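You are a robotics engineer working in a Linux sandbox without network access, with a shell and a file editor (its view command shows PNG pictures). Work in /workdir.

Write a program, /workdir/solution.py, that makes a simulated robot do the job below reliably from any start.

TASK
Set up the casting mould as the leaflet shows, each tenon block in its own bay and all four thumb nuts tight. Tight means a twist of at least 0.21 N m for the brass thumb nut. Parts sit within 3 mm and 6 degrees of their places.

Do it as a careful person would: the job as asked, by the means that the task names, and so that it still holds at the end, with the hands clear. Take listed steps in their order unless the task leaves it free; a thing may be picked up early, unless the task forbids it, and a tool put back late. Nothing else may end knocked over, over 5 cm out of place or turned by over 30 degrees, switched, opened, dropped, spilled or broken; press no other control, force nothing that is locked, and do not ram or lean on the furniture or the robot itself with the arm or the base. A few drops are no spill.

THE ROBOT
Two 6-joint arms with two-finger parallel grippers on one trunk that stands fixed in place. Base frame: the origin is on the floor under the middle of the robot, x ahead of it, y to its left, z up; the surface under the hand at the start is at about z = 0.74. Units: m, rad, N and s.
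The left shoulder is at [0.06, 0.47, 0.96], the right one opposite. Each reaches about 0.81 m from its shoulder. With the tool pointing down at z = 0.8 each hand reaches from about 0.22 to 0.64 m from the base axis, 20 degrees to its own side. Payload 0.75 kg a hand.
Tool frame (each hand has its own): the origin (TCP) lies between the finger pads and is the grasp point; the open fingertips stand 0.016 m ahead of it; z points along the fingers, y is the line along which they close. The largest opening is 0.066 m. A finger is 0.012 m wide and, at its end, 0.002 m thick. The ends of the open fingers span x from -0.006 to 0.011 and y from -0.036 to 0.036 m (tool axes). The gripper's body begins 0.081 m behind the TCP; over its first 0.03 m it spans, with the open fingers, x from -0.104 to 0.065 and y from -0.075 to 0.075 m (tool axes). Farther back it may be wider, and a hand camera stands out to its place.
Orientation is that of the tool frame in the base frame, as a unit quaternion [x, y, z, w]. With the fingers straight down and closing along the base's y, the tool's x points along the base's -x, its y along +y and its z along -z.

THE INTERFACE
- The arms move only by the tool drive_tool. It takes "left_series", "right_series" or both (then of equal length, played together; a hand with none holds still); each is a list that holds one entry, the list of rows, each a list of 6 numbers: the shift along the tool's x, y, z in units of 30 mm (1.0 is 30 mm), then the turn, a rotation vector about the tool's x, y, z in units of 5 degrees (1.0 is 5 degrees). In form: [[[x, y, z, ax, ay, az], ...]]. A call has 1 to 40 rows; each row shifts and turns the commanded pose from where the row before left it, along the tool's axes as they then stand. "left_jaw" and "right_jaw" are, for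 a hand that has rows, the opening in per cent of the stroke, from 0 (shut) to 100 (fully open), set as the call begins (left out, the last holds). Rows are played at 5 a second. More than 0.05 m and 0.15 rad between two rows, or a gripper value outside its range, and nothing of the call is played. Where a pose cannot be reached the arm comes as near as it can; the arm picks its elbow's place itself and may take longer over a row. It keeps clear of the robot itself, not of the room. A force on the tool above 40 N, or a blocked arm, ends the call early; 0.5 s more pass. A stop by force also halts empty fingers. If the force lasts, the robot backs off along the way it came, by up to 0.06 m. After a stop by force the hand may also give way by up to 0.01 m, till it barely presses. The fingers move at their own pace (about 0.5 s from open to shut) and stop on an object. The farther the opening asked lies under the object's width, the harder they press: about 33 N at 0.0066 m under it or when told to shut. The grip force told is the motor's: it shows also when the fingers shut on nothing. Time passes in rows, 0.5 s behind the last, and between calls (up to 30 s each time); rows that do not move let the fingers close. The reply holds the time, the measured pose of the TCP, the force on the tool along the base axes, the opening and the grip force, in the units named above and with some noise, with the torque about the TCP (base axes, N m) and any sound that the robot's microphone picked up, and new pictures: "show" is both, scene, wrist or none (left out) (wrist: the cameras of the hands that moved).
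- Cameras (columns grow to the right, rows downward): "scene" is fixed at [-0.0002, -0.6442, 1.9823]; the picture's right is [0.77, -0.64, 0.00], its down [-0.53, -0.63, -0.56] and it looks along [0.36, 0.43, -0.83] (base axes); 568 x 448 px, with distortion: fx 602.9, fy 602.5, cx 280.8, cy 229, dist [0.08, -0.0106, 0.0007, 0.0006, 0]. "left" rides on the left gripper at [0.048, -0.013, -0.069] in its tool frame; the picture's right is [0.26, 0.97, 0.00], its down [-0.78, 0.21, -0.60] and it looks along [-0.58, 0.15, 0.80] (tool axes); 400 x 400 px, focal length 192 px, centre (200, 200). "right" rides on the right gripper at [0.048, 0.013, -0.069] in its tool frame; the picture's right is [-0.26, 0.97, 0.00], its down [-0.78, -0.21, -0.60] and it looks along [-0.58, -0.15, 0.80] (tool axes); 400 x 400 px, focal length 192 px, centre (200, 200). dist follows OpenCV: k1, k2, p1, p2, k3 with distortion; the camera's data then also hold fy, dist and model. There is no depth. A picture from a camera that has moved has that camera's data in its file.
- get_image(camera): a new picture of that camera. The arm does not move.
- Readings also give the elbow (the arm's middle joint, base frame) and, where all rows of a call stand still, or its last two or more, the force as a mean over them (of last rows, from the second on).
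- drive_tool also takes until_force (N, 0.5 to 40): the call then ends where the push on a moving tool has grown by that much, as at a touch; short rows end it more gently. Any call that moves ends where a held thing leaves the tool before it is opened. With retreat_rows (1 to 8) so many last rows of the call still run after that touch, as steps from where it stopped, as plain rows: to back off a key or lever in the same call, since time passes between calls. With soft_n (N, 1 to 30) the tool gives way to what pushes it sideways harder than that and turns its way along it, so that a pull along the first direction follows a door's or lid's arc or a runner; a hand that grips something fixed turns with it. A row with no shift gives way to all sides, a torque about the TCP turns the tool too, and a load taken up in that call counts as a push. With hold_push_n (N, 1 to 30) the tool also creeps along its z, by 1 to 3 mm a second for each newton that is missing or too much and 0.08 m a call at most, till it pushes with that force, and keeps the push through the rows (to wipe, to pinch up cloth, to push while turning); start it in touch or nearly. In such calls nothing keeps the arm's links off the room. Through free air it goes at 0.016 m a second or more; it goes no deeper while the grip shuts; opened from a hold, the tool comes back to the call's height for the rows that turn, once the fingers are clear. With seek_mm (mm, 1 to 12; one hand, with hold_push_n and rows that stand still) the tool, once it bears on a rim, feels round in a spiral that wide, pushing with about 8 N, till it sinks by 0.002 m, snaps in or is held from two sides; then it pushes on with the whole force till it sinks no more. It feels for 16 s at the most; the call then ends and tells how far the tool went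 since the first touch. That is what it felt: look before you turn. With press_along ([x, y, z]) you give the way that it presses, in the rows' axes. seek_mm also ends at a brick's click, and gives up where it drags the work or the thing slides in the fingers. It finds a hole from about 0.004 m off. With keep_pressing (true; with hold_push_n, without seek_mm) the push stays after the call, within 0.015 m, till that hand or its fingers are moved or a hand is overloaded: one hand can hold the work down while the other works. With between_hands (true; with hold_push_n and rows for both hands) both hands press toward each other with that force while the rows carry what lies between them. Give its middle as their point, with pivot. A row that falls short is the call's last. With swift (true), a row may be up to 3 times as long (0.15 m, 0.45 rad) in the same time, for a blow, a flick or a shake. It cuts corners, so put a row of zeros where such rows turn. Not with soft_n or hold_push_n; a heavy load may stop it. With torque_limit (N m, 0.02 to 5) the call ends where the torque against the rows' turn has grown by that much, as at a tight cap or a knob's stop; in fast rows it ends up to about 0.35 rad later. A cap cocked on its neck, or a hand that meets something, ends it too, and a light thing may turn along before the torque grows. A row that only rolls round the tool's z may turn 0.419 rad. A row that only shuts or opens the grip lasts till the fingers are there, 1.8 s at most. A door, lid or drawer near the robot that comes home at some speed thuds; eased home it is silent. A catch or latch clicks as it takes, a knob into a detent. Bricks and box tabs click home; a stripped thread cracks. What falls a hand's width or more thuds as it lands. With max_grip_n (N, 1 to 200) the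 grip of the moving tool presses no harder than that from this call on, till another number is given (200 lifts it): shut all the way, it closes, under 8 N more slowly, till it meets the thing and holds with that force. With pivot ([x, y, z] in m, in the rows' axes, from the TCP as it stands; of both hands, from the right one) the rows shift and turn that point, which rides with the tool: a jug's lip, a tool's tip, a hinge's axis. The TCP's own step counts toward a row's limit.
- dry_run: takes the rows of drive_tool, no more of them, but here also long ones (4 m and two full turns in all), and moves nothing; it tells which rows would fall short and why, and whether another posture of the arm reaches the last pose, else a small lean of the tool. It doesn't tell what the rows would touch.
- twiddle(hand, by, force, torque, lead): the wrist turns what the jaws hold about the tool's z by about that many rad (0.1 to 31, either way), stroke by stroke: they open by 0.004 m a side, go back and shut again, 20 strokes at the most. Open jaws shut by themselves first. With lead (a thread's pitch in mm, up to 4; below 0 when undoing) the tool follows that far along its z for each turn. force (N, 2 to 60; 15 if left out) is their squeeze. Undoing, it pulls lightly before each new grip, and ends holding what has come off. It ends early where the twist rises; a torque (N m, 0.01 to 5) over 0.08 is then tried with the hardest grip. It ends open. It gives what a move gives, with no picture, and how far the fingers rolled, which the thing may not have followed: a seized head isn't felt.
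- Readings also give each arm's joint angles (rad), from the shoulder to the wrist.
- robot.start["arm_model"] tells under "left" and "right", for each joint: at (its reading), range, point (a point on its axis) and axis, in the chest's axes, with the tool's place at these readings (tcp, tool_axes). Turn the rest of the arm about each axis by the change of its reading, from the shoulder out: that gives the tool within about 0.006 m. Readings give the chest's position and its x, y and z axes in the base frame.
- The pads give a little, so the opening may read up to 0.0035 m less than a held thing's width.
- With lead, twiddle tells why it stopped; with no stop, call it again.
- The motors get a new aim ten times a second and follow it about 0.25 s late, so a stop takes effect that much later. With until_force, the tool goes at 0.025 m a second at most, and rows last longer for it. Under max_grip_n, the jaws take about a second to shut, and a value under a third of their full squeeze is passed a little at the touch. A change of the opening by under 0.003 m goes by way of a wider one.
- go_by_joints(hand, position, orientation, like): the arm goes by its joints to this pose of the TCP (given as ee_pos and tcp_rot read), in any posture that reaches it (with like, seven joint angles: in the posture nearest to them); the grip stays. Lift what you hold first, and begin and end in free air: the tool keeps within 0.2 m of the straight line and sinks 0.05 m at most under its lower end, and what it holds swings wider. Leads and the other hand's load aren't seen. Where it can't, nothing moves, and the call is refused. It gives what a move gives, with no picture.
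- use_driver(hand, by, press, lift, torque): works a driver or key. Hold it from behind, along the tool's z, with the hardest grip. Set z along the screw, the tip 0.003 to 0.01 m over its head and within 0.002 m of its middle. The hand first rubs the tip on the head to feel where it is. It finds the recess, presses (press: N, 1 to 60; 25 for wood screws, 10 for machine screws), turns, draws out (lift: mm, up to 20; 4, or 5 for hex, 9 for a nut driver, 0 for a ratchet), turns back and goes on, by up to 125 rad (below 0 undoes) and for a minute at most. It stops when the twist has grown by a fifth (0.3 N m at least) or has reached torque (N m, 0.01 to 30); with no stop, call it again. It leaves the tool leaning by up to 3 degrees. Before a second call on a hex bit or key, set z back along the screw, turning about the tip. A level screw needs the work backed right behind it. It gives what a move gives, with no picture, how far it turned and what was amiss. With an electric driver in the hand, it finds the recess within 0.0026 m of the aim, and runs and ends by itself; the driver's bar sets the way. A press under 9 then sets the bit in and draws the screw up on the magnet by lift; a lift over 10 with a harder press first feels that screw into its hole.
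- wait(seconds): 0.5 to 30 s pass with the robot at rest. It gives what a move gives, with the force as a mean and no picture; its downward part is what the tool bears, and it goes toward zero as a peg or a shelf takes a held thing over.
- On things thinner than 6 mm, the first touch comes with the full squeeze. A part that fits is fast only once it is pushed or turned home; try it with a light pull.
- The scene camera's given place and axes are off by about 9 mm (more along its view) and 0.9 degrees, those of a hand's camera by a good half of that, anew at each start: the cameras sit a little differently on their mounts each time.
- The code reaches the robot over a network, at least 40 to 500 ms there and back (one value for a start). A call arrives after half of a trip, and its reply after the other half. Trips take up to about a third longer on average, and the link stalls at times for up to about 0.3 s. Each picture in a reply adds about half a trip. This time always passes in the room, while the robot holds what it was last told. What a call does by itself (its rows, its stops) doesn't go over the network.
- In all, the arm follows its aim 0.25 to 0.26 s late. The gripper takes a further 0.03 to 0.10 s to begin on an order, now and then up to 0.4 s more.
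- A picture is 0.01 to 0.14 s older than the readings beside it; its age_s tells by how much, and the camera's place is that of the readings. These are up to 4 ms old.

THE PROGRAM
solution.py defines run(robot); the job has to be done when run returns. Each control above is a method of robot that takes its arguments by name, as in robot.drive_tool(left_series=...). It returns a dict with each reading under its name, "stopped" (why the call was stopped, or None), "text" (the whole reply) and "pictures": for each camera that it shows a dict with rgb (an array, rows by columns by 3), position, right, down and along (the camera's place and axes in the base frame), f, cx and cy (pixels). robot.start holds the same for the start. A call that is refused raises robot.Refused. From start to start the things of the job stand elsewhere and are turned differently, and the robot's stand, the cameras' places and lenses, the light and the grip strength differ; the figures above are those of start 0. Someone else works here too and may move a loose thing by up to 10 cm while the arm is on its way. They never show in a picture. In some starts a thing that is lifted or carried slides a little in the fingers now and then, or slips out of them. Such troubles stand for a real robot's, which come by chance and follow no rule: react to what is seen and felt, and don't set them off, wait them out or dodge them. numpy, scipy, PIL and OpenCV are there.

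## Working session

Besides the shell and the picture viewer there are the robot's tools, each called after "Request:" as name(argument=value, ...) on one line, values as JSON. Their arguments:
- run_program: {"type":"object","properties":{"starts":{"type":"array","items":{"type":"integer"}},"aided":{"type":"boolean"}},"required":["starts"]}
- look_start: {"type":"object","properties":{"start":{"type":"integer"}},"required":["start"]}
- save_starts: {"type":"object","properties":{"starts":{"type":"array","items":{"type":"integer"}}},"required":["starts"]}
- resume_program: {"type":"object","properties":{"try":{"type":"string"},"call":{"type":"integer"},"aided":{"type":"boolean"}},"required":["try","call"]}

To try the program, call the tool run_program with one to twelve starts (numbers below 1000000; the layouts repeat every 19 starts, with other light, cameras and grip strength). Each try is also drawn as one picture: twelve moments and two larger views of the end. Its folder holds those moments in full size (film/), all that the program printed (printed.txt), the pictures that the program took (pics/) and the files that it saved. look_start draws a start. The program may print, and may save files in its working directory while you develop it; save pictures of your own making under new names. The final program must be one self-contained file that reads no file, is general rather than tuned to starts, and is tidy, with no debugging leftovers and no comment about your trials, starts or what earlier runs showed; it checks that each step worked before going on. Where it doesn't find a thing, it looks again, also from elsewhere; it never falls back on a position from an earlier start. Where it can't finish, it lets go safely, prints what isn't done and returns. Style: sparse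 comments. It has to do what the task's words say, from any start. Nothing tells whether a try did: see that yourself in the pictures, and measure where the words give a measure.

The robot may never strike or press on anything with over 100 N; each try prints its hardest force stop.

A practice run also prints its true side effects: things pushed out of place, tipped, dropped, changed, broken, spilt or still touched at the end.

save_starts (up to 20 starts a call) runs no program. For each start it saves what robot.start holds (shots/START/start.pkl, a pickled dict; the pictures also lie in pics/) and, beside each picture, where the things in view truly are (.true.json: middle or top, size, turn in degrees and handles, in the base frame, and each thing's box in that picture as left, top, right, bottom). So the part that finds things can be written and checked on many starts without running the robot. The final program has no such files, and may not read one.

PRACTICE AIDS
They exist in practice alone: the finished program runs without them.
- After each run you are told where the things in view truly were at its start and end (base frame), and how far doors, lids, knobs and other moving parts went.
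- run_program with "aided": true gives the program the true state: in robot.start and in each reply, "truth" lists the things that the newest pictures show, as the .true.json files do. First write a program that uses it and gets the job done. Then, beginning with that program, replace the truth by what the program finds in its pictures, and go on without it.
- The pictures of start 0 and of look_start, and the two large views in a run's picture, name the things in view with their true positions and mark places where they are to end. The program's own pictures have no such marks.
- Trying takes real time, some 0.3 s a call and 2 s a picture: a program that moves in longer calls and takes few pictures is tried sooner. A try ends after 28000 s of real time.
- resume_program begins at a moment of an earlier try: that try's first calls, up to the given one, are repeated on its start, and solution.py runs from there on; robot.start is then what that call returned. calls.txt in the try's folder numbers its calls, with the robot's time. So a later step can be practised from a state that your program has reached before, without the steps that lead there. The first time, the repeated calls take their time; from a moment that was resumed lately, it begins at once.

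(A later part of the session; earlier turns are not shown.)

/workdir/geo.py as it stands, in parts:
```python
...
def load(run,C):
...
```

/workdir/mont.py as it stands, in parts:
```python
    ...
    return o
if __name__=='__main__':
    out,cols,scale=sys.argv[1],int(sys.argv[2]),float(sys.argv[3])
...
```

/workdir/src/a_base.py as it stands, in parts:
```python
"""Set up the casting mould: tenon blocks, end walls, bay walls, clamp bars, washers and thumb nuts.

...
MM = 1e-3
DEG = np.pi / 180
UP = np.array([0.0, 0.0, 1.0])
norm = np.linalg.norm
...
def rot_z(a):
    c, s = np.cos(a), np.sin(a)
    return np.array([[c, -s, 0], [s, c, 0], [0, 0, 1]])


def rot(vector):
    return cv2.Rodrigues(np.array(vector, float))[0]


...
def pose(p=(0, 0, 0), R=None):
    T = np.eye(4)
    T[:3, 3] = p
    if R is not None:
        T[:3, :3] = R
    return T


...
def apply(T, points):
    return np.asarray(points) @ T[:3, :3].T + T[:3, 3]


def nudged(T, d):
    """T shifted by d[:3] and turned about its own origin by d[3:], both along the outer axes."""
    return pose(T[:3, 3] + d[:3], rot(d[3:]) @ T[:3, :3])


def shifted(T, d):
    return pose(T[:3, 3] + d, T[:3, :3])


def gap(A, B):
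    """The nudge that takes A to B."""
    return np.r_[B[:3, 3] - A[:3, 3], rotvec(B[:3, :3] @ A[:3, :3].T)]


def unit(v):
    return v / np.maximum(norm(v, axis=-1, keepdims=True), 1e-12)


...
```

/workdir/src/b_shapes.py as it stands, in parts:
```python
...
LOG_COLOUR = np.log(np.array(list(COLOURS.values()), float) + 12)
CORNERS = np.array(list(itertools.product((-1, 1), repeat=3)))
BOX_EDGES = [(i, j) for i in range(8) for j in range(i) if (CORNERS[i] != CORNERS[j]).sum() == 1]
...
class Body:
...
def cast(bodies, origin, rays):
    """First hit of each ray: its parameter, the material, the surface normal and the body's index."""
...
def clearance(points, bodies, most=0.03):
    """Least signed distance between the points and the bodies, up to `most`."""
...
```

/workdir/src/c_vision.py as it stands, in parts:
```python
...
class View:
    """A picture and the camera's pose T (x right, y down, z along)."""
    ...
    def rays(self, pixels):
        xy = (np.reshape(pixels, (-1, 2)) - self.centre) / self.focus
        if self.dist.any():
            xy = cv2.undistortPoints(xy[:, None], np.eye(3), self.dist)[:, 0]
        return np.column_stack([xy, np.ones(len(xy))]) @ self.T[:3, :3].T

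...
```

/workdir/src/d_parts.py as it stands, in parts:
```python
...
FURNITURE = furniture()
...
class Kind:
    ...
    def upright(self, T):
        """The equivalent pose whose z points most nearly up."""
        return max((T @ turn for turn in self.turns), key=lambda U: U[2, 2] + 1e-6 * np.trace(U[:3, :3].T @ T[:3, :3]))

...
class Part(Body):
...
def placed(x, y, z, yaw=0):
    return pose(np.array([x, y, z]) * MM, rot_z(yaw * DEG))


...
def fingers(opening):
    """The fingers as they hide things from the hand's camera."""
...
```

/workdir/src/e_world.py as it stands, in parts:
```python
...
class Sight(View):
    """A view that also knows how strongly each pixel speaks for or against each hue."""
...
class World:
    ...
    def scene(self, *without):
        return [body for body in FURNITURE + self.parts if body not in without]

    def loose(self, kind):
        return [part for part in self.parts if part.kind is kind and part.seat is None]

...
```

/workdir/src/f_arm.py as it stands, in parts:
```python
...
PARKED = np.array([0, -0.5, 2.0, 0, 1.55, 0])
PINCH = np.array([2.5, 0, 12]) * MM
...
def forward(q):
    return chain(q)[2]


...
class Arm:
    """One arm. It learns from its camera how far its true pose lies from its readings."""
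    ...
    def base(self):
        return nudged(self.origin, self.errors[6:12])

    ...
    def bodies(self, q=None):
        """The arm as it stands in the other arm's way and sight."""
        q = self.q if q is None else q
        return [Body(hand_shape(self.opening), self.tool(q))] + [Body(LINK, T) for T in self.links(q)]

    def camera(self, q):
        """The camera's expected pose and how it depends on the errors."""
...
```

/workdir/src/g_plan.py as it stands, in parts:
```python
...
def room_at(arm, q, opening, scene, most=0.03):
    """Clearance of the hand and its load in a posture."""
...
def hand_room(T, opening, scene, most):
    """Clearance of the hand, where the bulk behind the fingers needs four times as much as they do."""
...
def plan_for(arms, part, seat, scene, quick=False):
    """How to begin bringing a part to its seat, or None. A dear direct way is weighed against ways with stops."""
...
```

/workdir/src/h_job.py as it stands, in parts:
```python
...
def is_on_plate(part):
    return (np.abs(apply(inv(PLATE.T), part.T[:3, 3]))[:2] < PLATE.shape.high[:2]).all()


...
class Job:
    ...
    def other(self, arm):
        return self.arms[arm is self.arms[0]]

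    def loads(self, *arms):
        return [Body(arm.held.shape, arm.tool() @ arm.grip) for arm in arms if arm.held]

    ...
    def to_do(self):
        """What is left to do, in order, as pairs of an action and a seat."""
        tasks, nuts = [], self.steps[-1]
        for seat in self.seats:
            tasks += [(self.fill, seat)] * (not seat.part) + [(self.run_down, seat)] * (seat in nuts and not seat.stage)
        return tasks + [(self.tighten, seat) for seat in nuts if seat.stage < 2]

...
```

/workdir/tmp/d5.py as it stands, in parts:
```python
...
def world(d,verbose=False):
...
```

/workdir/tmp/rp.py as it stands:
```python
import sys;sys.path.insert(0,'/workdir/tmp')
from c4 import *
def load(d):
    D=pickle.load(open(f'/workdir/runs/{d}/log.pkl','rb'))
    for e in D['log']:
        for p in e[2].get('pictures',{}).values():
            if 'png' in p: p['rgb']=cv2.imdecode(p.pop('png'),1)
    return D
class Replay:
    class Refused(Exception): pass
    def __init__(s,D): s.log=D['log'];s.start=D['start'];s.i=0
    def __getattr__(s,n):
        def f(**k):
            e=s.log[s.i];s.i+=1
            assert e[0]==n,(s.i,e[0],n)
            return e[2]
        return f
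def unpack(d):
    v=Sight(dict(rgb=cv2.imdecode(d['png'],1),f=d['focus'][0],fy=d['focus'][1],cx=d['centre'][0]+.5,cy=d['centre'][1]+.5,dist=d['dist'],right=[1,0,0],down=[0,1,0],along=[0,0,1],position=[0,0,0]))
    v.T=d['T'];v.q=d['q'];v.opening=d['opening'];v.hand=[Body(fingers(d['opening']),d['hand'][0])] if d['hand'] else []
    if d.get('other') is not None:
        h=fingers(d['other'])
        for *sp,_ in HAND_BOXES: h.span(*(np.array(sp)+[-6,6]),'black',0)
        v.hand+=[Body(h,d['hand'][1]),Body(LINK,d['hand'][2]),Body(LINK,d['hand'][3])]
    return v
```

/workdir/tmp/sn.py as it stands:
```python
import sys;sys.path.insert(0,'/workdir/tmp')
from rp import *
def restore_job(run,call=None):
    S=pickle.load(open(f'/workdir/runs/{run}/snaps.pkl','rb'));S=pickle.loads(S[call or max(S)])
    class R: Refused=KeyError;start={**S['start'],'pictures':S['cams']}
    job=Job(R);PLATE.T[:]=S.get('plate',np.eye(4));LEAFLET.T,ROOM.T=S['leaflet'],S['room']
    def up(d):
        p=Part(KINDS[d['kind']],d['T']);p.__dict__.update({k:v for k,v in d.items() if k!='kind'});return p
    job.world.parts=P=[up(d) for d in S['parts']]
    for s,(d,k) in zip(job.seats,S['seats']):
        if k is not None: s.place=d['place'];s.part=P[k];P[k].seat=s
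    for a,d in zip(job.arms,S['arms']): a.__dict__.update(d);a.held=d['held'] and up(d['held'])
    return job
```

```bash
cd /workdir; cat > tmp/phys.py <<'EOF'
# makes resting poses of dropped parts with a crude rigid body model
from sn import *
import glob,time
def boxes_of(scene):
    B=[]
    for b in scene:
        for c,ax,h,_ in b.shape.boxes: B.append((apply(b.T,c),b.T[:3,:3]@ax,h))
        for c,r,h,_,_ in b.shape.cylinders: B.append((apply(b.T,c),b.T[:3,:3],np.array([r*.88,r*.88,h])))
    return B
def edge_pts(h,step):
    return np.vstack([np.linspace(CORNERS[i]*h,CORNERS[j]*h,2+int(norm((CORNERS[i]-CORNERS[j])*h)/step)) for i,j in BOX_EDGES])
def drop(kind,T,v,w,scene,mu=.5):
    h=kind.half;P=edge_pts(h,.004);B=boxes_of(scene);Q=np.vstack([c+edge_pts(hh,.004)@R.T for c,R,hh in B[1:]])
    Ii=3/np.array([h[1]**2+h[2]**2,h[0]**2+h[2]**2,h[0]**2+h[1]**2]);x,R=T[:3,3].copy(),T[:3,:3].copy();calm=0;t=0
    while t<1.6:
        dt=min(.003,.0007/(norm(v)+norm(np.cross(w,R[:,0]))*h[0]+norm(w)*h[2]+1e-9));t+=dt
        v=v-9.81*dt*UP;W=x+P@R.T;C=[];lo,hi=W.min(0),W.max(0)
        for c,A,hh in B:
            e=np.abs(A)@hh
            if ((c+e<lo)|(c-e>hi)).any(): continue
            L=(W-c)@A;d=hh-np.abs(L);m=d.min(1)>0
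            for p,l,dd in zip(W[m],L[m],d[m]): k=dd.argmin();C.append((*p,*(A[:,k]*np.sign(l[k])),dd[k]))
        L=(Q-x)@R;d=h-np.abs(L);m=d.min(1)>0
        for p,l,dd in zip(Q[m],L[m],d[m]): k=dd.argmin();C.append((*p,*(-R[:,k]*np.sign(l[k])),dd[k]))
        if C:
            C=np.array(C);F=C[:,:6]*[1,1,1,.03,.03,.03];sel=[C[:,6].argmax()];D=norm(F-F[sel[0]],axis=1)
            while len(sel)<8 and D.max()>.006: sel.append(D.argmax());D=np.minimum(D,norm(F-F[sel[-1]],axis=1))
            M=np.eye(6);M[3:,3:]=R*Ii@R.T;J=[]
            for c in C[sel]:
                n=c[3:6];t1=unit(np.cross(n,[.3,.5,.81]));t2=np.cross(n,t1);A=np.array([n,t1,t2]);J.append(np.hstack([A,np.cross(c[:3]-x,A)]))
            J=np.vstack(J);A=J@M@J.T;u=np.r_[v,w];b=J@u;b[::3]-=np.minimum(40*(C[sel,6]-.0003).clip(0),.05);lam=np.zeros(len(b))
            for it in range(12):
                for i in range(len(b)):
                    l=lam[i]-(b[i]+A[i]@lam)/A[i,i];top=mu*lam[i-i%3]
                    lam[i]=max(l,0) if i%3==0 else min(max(l,-top),top)
            u=u+M@J.T@lam;v,w=u[:3],u[3:]
        x=x+v*dt;R=rot(w*dt)@R
        calm=calm+1 if norm(v)<.006 and norm(w)<.15 else 0
        if calm>25: break
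    return pose(x,R)
if __name__=='__main__':
    seed=int(sys.argv[1]);rng=np.random.default_rng(seed);out=[];runs=sorted(glob.glob('/workdir/runs/038_*'));t0=time.time()
    while len(out)<int(sys.argv[2]):
        run=runs[rng.integers(len(runs))].split('/')[-1];S=pickle.load(open(f'/workdir/runs/{run}/snaps.pkl','rb'))
        c=[k for k in S if pickle.loads(S[k])['name'].startswith(('end wall','bay wall','clamp'))];call=c[rng.integers(len(c))]
        job=restore_job(run,call);seat=job.to_do()[0][1];L=[p for p in job.world.loose(seat.kind) if p.racked]
        if not L: continue
        part=L[rng.integers(len(L))];T=shifted(part.T,rng.uniform(.02,.05)*UP);v=np.zeros(3);s=0
        if rng.random()<.6:
            s=rng.uniform(.1,1);goal=shifted(seat.T,(seat.entry+.022)*UP)
            if seat.kind is END_WALL and rng.random()<.5: goal=placed(-185,rng.uniform(-100,100),40,rng.uniform(0,180))
            goal=max([goal,goal@pose(R=rot_z(np.pi))],key=lambda G:np.trace(G[:3,:3].T@T[:3,:3]))
            g=gap(T,goal);v=unit(g[:3]*[1,1,0])*rng.uniform(.05,.22);T=nudged(T,s*g)
        T=T@pose(R=rot(rng.normal(size=3)*[3,10,2]*DEG));scene=job.world.scene(part)
        while clearance(apply(T,np.vstack([part.kind.skin,part.kind.rim])),scene)<(.02 if s else .003): T=shifted(T,.005*UP)
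        F=drop(part.kind,T,v,T[:3,:3]@(rng.normal(size=3)*[2,1,.3]),scene)
        out.append(dict(run=run,call=call,idx=job.world.parts.index(part),T0=T,T=F,s=s))
        print(len(out)-1,run,seat.kind.name,'s%.1f'%s,(F[:3,3]*1e3).round(),'roll%.0f pitch%.0f'%(np.degrees(np.arctan2(abs(F[2,1]),abs(F[2,2]))),np.degrees(np.arcsin(abs(F[2,0])))),flush=True)
    pickle.dump(out,open(f'/workdir/tmp/drops{seed}.pkl','wb'));print(time.time()-t0)
EOF
export OPENBLAS_NUM_THREADS=1; python3 tmp/phys.py 1 50 > tmp/a.txt 2>&1 & python3 tmp/phys.py 2 50 > tmp/b.txt 2>&1; wait; cut -d' ' -f1,3- tmp/a.txt | tr -s ' ' | paste - - | head -30; tail -1 tmp/b.txt
```

```text
0 bay wall s0.0 [ 54. 253. 15.] roll89 pitch0	1 clamp bar s0.8 [ 3. 15. 70.] roll1 pitch0
2 end wall s0.0 [ 69. 260. 18.] roll90 pitch0	3 end wall s0.0 [ 68. 252. 18.] roll90 pitch0
4 bay wall s0.9 [-76. 30. 46.] roll13 pitch2	5 clamp bar s0.2 [ 14. -124. 13.] roll29 pitch1
6 end wall s0.3 [ 63. 156. 24.] roll87 pitch6	7 clamp bar s0.0 [ 15. -149. 16.] roll0 pitch0
8 clamp bar s0.0 [ 14. -149. 16.] roll0 pitch0	9 bay wall s0.2 [ -1. 197. 24.] roll23 pitch2
10 clamp bar s1.0 [ 0. 76. 70.] roll1 pitch0	11 end wall s0.0 [117. 258. 18.] roll90 pitch0
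12 clamp bar s0.4 [ 10. -75. 70.] roll0 pitch0	13 bay wall s0.0 [ 9. 258. 15.] roll90 pitch0
14 clamp bar s0.2 [ 13. -115. 12.] roll89 pitch0	15 end wall s0.0 [117. 252. 18.] roll90 pitch0
16 end wall s0.0 [127. 257. 25.] roll19 pitch0	17 bay wall s0.0 [-25. 250. 15.] roll89 pitch0
18 end wall s0.0 [116. 260. 18.] roll90 pitch0	19 clamp bar s0.6 [ 9. -79. 70.] roll0 pitch0
20 bay wall s0.8 [37. 40. 58.] roll90 pitch16	21 clamp bar s0.2 [ 10. -127. 13.] roll61 pitch0
22 bay wall s0.0 [ 42. 264. 26.] roll18 pitch3	23 end wall s0.3 [ 19. 134. 68.] roll1 pitch3
24 end wall s0.5 [-46. 172. 49.] roll75 pitch9	25 clamp bar s0.9 [ -5. -65. 72.] roll7 pitch0
26 clamp bar s0.0 [ 12. -149. 16.] roll0 pitch0	27 clamp bar s1.0 [-4. 77. 70.] roll0 pitch0
28 bay wall s0.5 [ 5. 125. 51.] roll89 pitch27	29 bay wall s0.0 [-25. 258. 15.] roll89 pitch0
30 end wall s0.7 [-120. 14. 64.] roll83 pitch59	31 clamp bar s0.0 [ 18. -152. 16.] roll0 pitch0
32 bay wall s0.0 [-13. 255. 26.] roll18 pitch3	33 bay wall s0.8 [43. 31. 62.] roll66 pitch19
34 end wall s0.7 [-135. 80. 22.] roll75 pitch14	35 bay wall s0.5 [ 28. 117. 51.] roll87 pitch35
36 clamp bar s0.8 [ 2. -58. 74.] roll20 pitch0	37 bay wall s0.6 [ 9. 120. 50.] roll77 pitch31
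38 end wall s0.0 [138. 256. 28.] roll20 pitch2	39 end wall s0.5 [ 92. 192. 41.] roll82 pitch7
40 clamp bar s0.5 [ 7. -120. 15.] roll45 pitch0	41 clamp bar s0.2 [ 4. -126. 13.] roll28 pitch1
42 end wall s0.4 [ 97. 119. 45.] roll64 pitch5	43 bay wall s0.0 [ -4. 256. 22.] roll14 pitch0
44 bay wall s0.8 [33. 32. 57.] roll83 pitch21	45 end wall s0.0 [127. 255. 27.] roll21 pitch2
46 end wall s0.4 [ 10. 178. 35.] roll0 pitch8	47 clamp bar s0.5 [ 5. -84. 70.] roll6 pitch0
48 bay wall s0.6 [18. 69. 66.] roll87 pitch16	49 bay wall s0.0 [ 54. 251. 15.] roll90 pitch0
24.176660299301147	
23.944674015045166
```

```bash
cd /workdir; sed -n 215,322p src/f_arm.py; head -30 tmp/c1.py; cat dev.py | head -30
```

```text
            parts = int(max(norm(step[:3]) / 0.047, norm(step[3:]) / 0.14)) + 1
            for aim in np.linspace(last, q, parts + 1)[1:]:
                T, last = inv(forward(last)) @ forward(aim), aim
                rows.append((np.r_[T[:3, 3] / 0.03, rotvec(T[:3, :3]) / (5 * DEG)].tolist(), aim))
        return rows

    def drive(self, path, jaw=None, **options):
        """Aim at the postures of a path one after another. `jaw` is the opening in mm."""
        rows = self.rows(path)
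        if jaw is not None:
            options[f'{self.name}_jaw'] = float(np.clip(jaw / 0.66, 0, 100))
        for begin in range(0, len(rows), 40):
            series, aims = zip(*rows[begin:begin + 40])
            self.read(self.robot.drive_tool(**{f'{self.name}_series': [list(series)]}, **options))
            self.aim, self.unanchored = aims[-1], self.unanchored + len(aims)
            if self.reply['stopped']:
                self.lose_aim()
                why = self.reply['stopped']
                trouble = Resisted if 'torque grew' in why else Halted if 'force' in why else Trouble
                raise trouble(f'the {self.name} arm stopped: {why}')

    def follow(self, path, jaw=None, **options):
        """Pass through postures, aiming beyond them by the joints' lag."""
        aims = []
        for q in path:
            self.way, self.wanted = (self.way + (q - self.wanted) / 0.002).clip(-1, 1), q
            aims.append(q - lag(q, self.way) + self.trim)
        self.drive(aims, jaw, **options)

    def glide(self, T, step):
        """Go straight to a pose, in rows of `step` at the most."""
        start = self.tool(self.wanted)
        way = gap(start, T)
        count = int(max(norm(way[:3]), 0.1 * norm(way[3:])) / step) + 1
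        self.follow([self.solve(nudged(start, way * (k + 1) / count)) for k in range(count)])

    def rise(self, height, step=7 * MM):
        self.glide(shifted(self.tool(self.wanted), height * UP), step)

    def set_jaw(self, jaw, rows=2):
        self.drive([self.aim] * rows, jaw)

    def miss(self, T, points):
        """How far points of the tool frame lie from where a pose wants them; height counts for less."""
        return norm((apply(self.tool(), points) - apply(T, points)) * [1, 1, 0.4], axis=1).max()

    def give(self, T, point):
        """The way in which the aim must pass a blocked point for the soft arm to press it straight down."""
        points, axes, _ = chain(self.solve(T))
        levers = np.cross(axes, apply(inv(self.base), point) - points) @ self.base[:3, :3].T
        way = levers.T @ (SOFTNESS * levers[:, 2])
        return -way / way[2]

    def descend(self, T, way=-UP):
        """Come down to a pose from a little above it, every joint always from the same side."""
        target = self.solve(T)
        lead = self.solve(shifted(T, -0.01 * way)) - target
        extra = np.where(np.abs(lead) < 0.007, np.where(lead < -0.002, -0.007, 0.007) - lead, 0)
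        path = [target + share * lead + early * extra
                for share, early in ((1, 1), (1, 1), (0.7, 0.3), (0.4, 0), (0.17, 0), (0, 0))]
        self.follow(path)

    def correct(self, T):
        """Trim the aim toward a pose; the landings scatter, so each one counts for less than the last."""
        self.landings += 1
        self.trim = (self.trim + max(1 / self.landings, 0.35) * (self.solve(T) - self.q)).clip(-0.04, 0.04)

    def land(self, T, points, tolerance, tries=6, way=-UP):
        """Descend to a pose in free air again and again, until it is met."""
        for k in range(tries):
            self.descend(T, way)
            miss = self.miss(T, points)
            if miss < tolerance:
                return
            if miss > max(17 - 5 * k, 7) * MM:
                raise Trouble(f'something is in the way of the {self.name} hand')
            self.correct(T)

    def press(self, depth, step=2.5 * MM):
        """Aim lower by `depth`; where something is in the way, the soft arm bears on it lightly."""
        self.rise(-depth, step)

    def relax(self):
        """Take the aim back to the height that the hand has, so that it stops bearing down."""
        T = self.tool(self.wanted)
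        self.wanted = self.solve(shifted(T, max(self.tool()[2, 3] - T[2, 3], 0) * UP))
        self.follow([self.wanted])

    def twist(self):
        """The torque that is read about the vertical through the point between the fingertips."""
        lever = self.told(self.reply)[:3, :3] @ PINCH
        return self.reply[f'{self.name}_torque'][2] - np.cross(lever, self.reply[f'{self.name}_wrist_force'])[2]

    def anchor(self, q):
        """Go to a posture by an absolute order. After a stop, or many relative rows, the commanded pose is unknown."""
        T, like = self.shoulder @ forward(q), np.insert(q * self.signs, 2, 0)
        self.read(self.robot.go_by_joints(hand=self.name, position=T[:3, 3].tolist(), like=like.tolist(),
                                          orientation=Rotation.from_matrix(T[:3, :3]).as_quat().tolist()))
        self.lose_aim()
        if not self.reply['stopped']:
            self.aim, self.unanchored = q, 0

    def picture(self):
        view = Sight(self.robot.get_image(camera=self.name)['pictures'][self.name])
        view.q = self.q = self.refined(self.q, shifted(view.T, self.offset) @ inv(self.mount), 3e-3)
        view.opening = self.opening
        return view

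import sys;sys.path.insert(0,'/workdir')
from dev import *
CC={k:(.495,.022) for k in(0,1,3,8,16)};CC.update({k:(.495,.122) for k in(2,5,15)});CC.update({k:(.545,.022) for k in(4,7,9,11,14,17,18)});CC.update({k:(.495,.072) for k in(6,10,12,13)})
NAME={'red tenon block':BLOCKS[0],'green tenon block':BLOCKS[1],'blue tenon block':BLOCKS[2],'yellow end wall':END_WALL,'white bay wall':BAY_WALL,'aluminium clamp bar':BAR,'thick red washer':WASHER,'brass thumb nut':NUT}
def truth(k):
    out=[]
    for t in json.load(open(f'shots/{k}/pics/000_scene.true.json'))['things']:
        kind=NAME[t['name']];p=Part(kind,pose(np.array(t['centre'])-[*CC[k],.752],rot_z((t['yaw']+(90 if kind is BAR else 180 if kind is END_WALL else 0))*DEG)));p.tilt=t['tilt'];out.append(p)
    return out
def startviews(ks=range(19)):
    V=[]
    for k,n,T,H,fit in pickle.load(open('tmp/startviews.pkl','rb')):
        if k not in ks: continue
        v=Sight(pickle.load(open(f'shots/{k}/start.pkl','rb'))['pictures'][n]);v.T=T;v.hand=[Body(fingers(66),h) for h in H];v.k=k;v.n=n;v.fit=fit;v.sort_colours(FURNITURE);V.append(v)
    return V
def huepic(v):
    im=np.full(v.rgb.shape,70,np.uint8)
    for h,c in dict(red=(0,0,255),green=(0,255,0),blue=(255,80,0),gold=(0,200,255),pale=(255,255,255)).items():
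        a=v.hues[h].clip(0)[...,None];im=np.where(a>0,(.4+.6*a)*np.array(c),im).astype(np.uint8)
    return np.hstack([v.rgb[:400,-400:,::-1].astype(np.uint8),im[:400,-400:]])
def runviews():
    D=pickle.load(open('tmp/kin.pkl','rb'));V=[]
    for g in range(4):
        k=(3,7)[g//2];G=D[22*g:22*g+22];log=[o for o in pickle.load(open('runs/005_start%d/log.pkl'%k,'rb')) if o['n']==G[0]['n']]
        for d,o in zip(G,log):
            v=Sight(o['o']['pictures'][d['n']]);v.T=shifted(d['T'],-np.array([*CC[k],.752]));v.hand=[Body(fingers(66),v.T@inv(d['read'])@d['tool'])];v.k=k;v.n=d['n'];V.append(v)
    return V
import glob,pickle,json,time,sys
for _f in sorted(glob.glob('/workdir/src/[a-z]_*.py')): exec(compile(open(_f).read(),_f,'exec'))
from mont import mont
np.set_printoptions(suppress=True,linewidth=200,precision=3)
def draw(view,bodies,scene,scale=2,gamma=.75,crop=None):
    im=(255*(view.rgb[:,:,::-1]/255)**gamma).astype(np.uint8)
    im=cv2.resize(im,None,fx=scale,fy=scale,interpolation=cv2.INTER_CUBIC)
    e=Edges(view,bodies,scene,4).search(3)
    fit=(e.score*np.exp(-.5*(e.offset/.8)**2)).max(1) if len(e.pixel) else []
    for p,f in zip(e.pixel,fit):
        cv2.circle(im,tuple(np.round(((p+.5)*scale-.5)*8).astype(int)),8,(0,255,0) if f>.25 else (255,0,255),-1,cv2.LINE_AA,3)
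    if crop is not None: x,y,w,h=crop;im=im[int(y*scale):int((y+h)*scale),int(x*scale):int((x+w)*scale)]
    return im
```

```bash
cd /workdir; cat > tmp/syn.py <<'EOF'
# recovery after a drop, on rendered pictures
from sn import *
import time,builtins
CASES=sum([pickle.load(open(f,'rb')) for f in sorted(glob.glob('/workdir/tmp/drops*.pkl'))],[])
E={};RG=np.random.default_rng(0)
def picture(arm):
    job=E['job'];T=arm.camera(arm.q)[0];pic=dict(rgb=np.zeros((400,400,3)),f=192,cx=200,cy=200,right=T[:3,0],down=T[:3,1],along=T[:3,2],position=T[:3,3])
    v=View(pic);rays=v.rays(np.indices((400,400))[::-1].reshape(2,-1).T)
    d,st,n,_=cast(FURNITURE+E['true']+[Body(fingers(arm.opening),arm.base@forward(arm.q+arm.errors[:6]))]+job.other(arm).bodies(),T[:3,3],rays)
    rgb=(np.exp(LOG_COLOUR[st])-12)*(0.62+0.38*n[:,2:].clip(-.5,1)+.08*n[:,:1]*-1+.05*n[:,1:2])
    pic['rgb']=(cv2.GaussianBlur(rgb.reshape(400,400,3),(0,0),.7)+RG.normal(size=(400,400,3))*2).clip(0,255)
    view=Sight(pic);view.q=arm.q;view.opening=arm.opening;E['views'].append(view);return view
def drive(arm,path,jaw=None,**k):
    if jaw is not None: arm.opening=jaw
def follow(arm,path,jaw=None,**k):
    if jaw is not None: arm.opening=jaw
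    for q in path[1:]: E['room']=min(E['room'],room_at(arm,q,arm.opening,E['true']))
    arm.q=arm.wanted=arm.aim=path[-1]
Arm.picture,Arm.drive,Arm.follow=picture,drive,follow
def desc(T): return '%s r%.0f p%.0f'%((T[:3,3]*1e3).round().astype(int).tolist(),np.degrees(np.arctan2(abs(T[2,1]),abs(T[2,2]))),np.degrees(np.arcsin(min(1,abs(T[2,0])))))
def err(kind,A,B):
    return min(norm(apply(A@t,kind.rim)-apply(B,kind.rim),axis=1).max() for t in BAR.turns)/MM
def prepare(i):
    c=CASES[i];job=restore_job(c['run'],c['call']);part=job.world.parts.pop(c['idx']);lost=Part(part.kind,c['T'])
    for s in job.seats:
        if s.part: s.part.T=s.T
    E.update(job=job,true=[Part(p.kind,p.T.copy()) for p in job.world.parts]+[lost],views=[],room=1)
    for a in job.arms:
        a.q=a.wanted=a.aim=PARKED;a.unanchored=0;a.opening=66;a.held=None;a.drift=np.eye(4);a.reply={a.name+'_grip_force':0}
    job.mishap=c['T0'][:3,3]+[0,0,.01];job.lost=(part.kind,job.mishap)
    return job,lost
def one(i):
    job,lost=prepare(i);kind=lost.kind;seated=[s for s in job.seats if s.part];msgs=[];t=time.time();res=None
    def att(f,*a):
        try: return f(*a) or True
        except Trouble as e: msgs.append(str(e)[:22]);return False
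    for k in range(3):
        att(job.recover);task=job.to_do()[0]
        res=att(job.approach,task[1])
        if res: break
    out='%d %s %s:'%(i,kind.name[:5],desc(lost.T));bad=[]
    un=[s for s in seated if not s.part]
    if un: bad.append('UNSEATED'+str([s.kind.name[:3] for s in un]))
    known=min([err(kind,p.T,lost.T) for p in job.world.parts if p.kind is kind],default=999)
    if known>40: bad.append('UNKNOWN')
    ghosts=[p for p in job.world.parts if min([norm(p.T[:3,3]-q.T[:3,3]) for q in E['true'] if q.kind is p.kind],default=1)>.03]
    if ghosts: bad.append('GHOST'+str([p.kind.name[:3] for p in ghosts]))
    if E['room']<-MM: bad.append('HIT%.0f'%(E['room']/MM))
    if res:
        plan,part=res;tp=min(E['true'],key=lambda q:norm(q.T[:3,3]-part.T[:3,3])+(q.kind is not part.kind))
        out+=' %s c%.0f%s e%.1f'%('lost' if tp is lost else 'other',plan.cost,' shove'*(plan.shove is not None),known)
        room=hand_room(plan.tool,plan.opening,FURNITURE+E['true'],MM)/MM
        if room<-2: bad.append('CLASH%.0f'%room)
        if plan.shove is None and clearance(apply(plan.tool,PINCH),[tp])>2*MM: bad.append('AIR')
        if known<40 and known>5: bad.append('OFF')
        if tp is not lost and clearance(apply(task[1].T,task[1].kind.skin)[None]+np.arange(0,.06,.01)[:,None,None]*UP,[lost])<0: bad.append('BLOCKED')
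    else: bad.append('NOPLAN e%.1f'%known)
    return out+' looks%d %.0fs '%(len(E['views']),time.time()-t)+' '.join(bad)+(str(set(msgs)) if msgs else ''),bool(bad)
if __name__=='__main__':
    import multiprocessing as mp
    ids=[j for a in sys.argv[1:] for j in (range(*map(int,a.split(':'))) if ':' in a else [int(a)])];n=0
    with mp.Pool(2) as p:
        for s,b in p.imap(one,ids): print('!' if b else ' ',s,flush=True);n+=b
    print('bad',n,'of',len(ids))
EOF
export OPENBLAS_NUM_THREADS=1; time timeout 560 python3 tmp/syn.py 0:50 > tmp/a.txt 2>&1; cat tmp/a.txt
```

```text
! 0 bay w [54, 253, 15] r89 p0: other c2 e15.4 looks3 2s OFF
! 1 clamp [3, 15, 70] r1 p0: other c0 e323.3 looks9 5s UNKNOWN
! 2 end w [69, 260, 18] r90 p0: other c3 e18.0 looks3 24s OFF
  3 end w [68, 252, 18] r90 p0: other c6 e1.6 looks3 23s 
  4 bay w [-76, 30, 46] r13 p2: lost c1 e1.3 looks3 3s 
! 5 clamp [14, -124, 13] r29 p1: other c0 e82.2 looks3 2s UNKNOWN GHOST['cla']
! 6 end w [63, 156, 24] r87 p6: other c1 e17.0 looks3 2s OFF
  7 clamp [15, -149, 16] r0 p0: lost c2 e0.2 looks3 2s 
! 8 clamp [14, -149, 16] r0 p0: other c1 e6.5 looks5 4s OFF
  9 bay w [-1, 197, 24] r23 p2: other c0 e0.1 looks5 4s 
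! 10 clamp [0, 76, 70] r1 p0: lost c1 e1.6 looks92 51s UNSEATED['end']{'no end wall is found w'}
! 11 end w [117, 258, 18] r90 p0: looks6 83s NOPLAN e23.6{'no end wall is found w'}
  12 clamp [10, -75, 70] r0 p0: lost c0 e0.1 looks7 5s 
! 13 bay w [9, 258, 15] r90 p0: lost c17 e10.2 looks4 62s AIR OFF
! 14 clamp [13, -115, 12] r89 p0: other c3 e9.8 looks3 26s OFF
  15 end w [117, 252, 18] r90 p0: other c4 e3.3 looks4 30s 
! 16 end w [127, 257, 25] r19 p0: lost c1 e20.1 looks3 3s OFF
! 17 bay w [-25, 250, 15] r89 p0: other c6 e31.0 looks3 26s GHOST['bay'] OFF
! 18 end w [116, 260, 18] r90 p0: lost c16 e11.0 looks4 47s OFF
  19 clamp [9, -79, 70] r0 p0: lost c1 e0.1 looks8 17s 
! 20 bay w [37, 40, 58] r90 p16: other c2 e75.7 looks15 7s UNKNOWN BLOCKED
! 21 clamp [10, -127, 13] r61 p0: looks7 52s NOPLAN e29.2{'no clamp bar is found '}
! 22 bay w [42, 264, 26] r18 p3: other c5 e17.2 looks3 11s OFF
  23 end w [19, 134, 68] r1 p3: lost c0 e0.2 looks7 9s 
! 24 end w [-46, 172, 49] r75 p9: other c1 e44.1 looks6 6s UNKNOWN GHOST['bay']
! 25 clamp [-5, -65, 72] r7 p0: looks154 44s UNKNOWN NOPLAN e117.0{'no clamp bar is found '}
  26 clamp [12, -149, 16] r0 p0: lost c1 e0.1 looks5 3s 
! 27 clamp [-4, 77, 70] r0 p0: lost c1 e27.5 looks91 40s UNSEATED['end'] OFF{'no end wall is found w'}
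! 28 bay w [5, 125, 51] r89 p27: other c6 e153.0 looks12 12s UNKNOWN
! 29 bay w [-25, 258, 15] r89 p0: other c1 e12.4 looks5 2s OFF
real	9m20.017s
user	0m0.562s
sys	0m0.055s
```

```bash
cd /workdir; pkill -f syn.py; cat > tmp/syn2.py <<'EOF'
# planner on the true poses of dropped parts
from syn import *
for i in [j for a in sys.argv[1:] for j in (range(*map(int,a.split(':'))) if ':' in a else [int(a)])]:
    job,lost=prepare(i);job.world.parts.append(lost);lost.T=lost.kind.upright(lost.T);t=time.time();seat=job.to_do()[0][1];on=is_on_plate(lost)
    if not on: job.world.parts=[p for p in job.world.parts if p is lost or p.seat or p.kind is not lost.kind]
    p=plan_for(job.arms,lost,seat,job.world.scene(lost))
    print(i,lost.kind.name[:5],desc(lost.T),'plate'*int(on),'NONE' if p is None else 'c%.0f%s'%(p.cost,' shove'*(p.shove is not None)),'%.0fs'%(time.time()-t),flush=True)
EOF
export OPENBLAS_NUM_THREADS=1; nohup python3 tmp/syn2.py 0:100 > tmp/b.txt 2>&1 &
sed -n 20,88p src/a_base.py; cat tmp/ed.py
```

```text
# ---------------------------------------------------------------- poses

def rot_x(a):
    c, s = np.cos(a), np.sin(a)
    return np.array([[1, 0, 0], [0, c, -s], [0, s, c]])


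def rot_y(a):
    c, s = np.cos(a), np.sin(a)
    return np.array([[c, 0, s], [0, 1, 0], [-s, 0, c]])


def rot_z(a):
    c, s = np.cos(a), np.sin(a)
    return np.array([[c, -s, 0], [s, c, 0], [0, 0, 1]])


def rot(vector):
    return cv2.Rodrigues(np.array(vector, float))[0]


def rotvec(R):
    return Rotation.from_matrix(R).as_rotvec()


def pose(p=(0, 0, 0), R=None):
    T = np.eye(4)
    T[:3, 3] = p
    if R is not None:
        T[:3, :3] = R
    return T


def inv(T):
    return pose(-T[:3, :3].T @ T[:3, 3], T[:3, :3].T)


def apply(T, points):
    return np.asarray(points) @ T[:3, :3].T + T[:3, 3]


def nudged(T, d):
    """T shifted by d[:3] and turned about its own origin by d[3:], both along the outer axes."""
    return pose(T[:3, 3] + d[:3], rot(d[3:]) @ T[:3, :3])


def shifted(T, d):
    return pose(T[:3, 3] + d, T[:3, :3])


def gap(A, B):
    """The nudge that takes A to B."""
    return np.r_[B[:3, 3] - A[:3, 3], rotvec(B[:3, :3] @ A[:3, :3].T)]


def unit(v):
    return v / np.maximum(norm(v, axis=-1, keepdims=True), 1e-12)


def yaw_of(T):
    return np.arctan2(T[1, 0], T[0, 0])


def spread(shift, turn):
    """Covariance of a nudge from its standard deviations in mm and degrees."""
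    return np.diag(np.r_[np.broadcast_to(shift, 3) * MM, np.broadcast_to(turn, 3) * DEG] ** 2)

import os
def P(f): return f if os.path.exists(f) else '/workdir/src/%s.py'%f
def sub(f,a,b):
    f=P(f);s=open(f).read();assert s.count(a)==1,(f,a,s.count(a));open(f,'w').write(s.replace(a,b))
def cut(f,a,z,b):
    f=P(f);s=open(f).read();assert s.count(a)==1,(f,a,s.count(a));i=s.index(a);j=s.index(z,i+1) if z else len(s);open(f,'w').write(s[:i]+b+s[j:])
```

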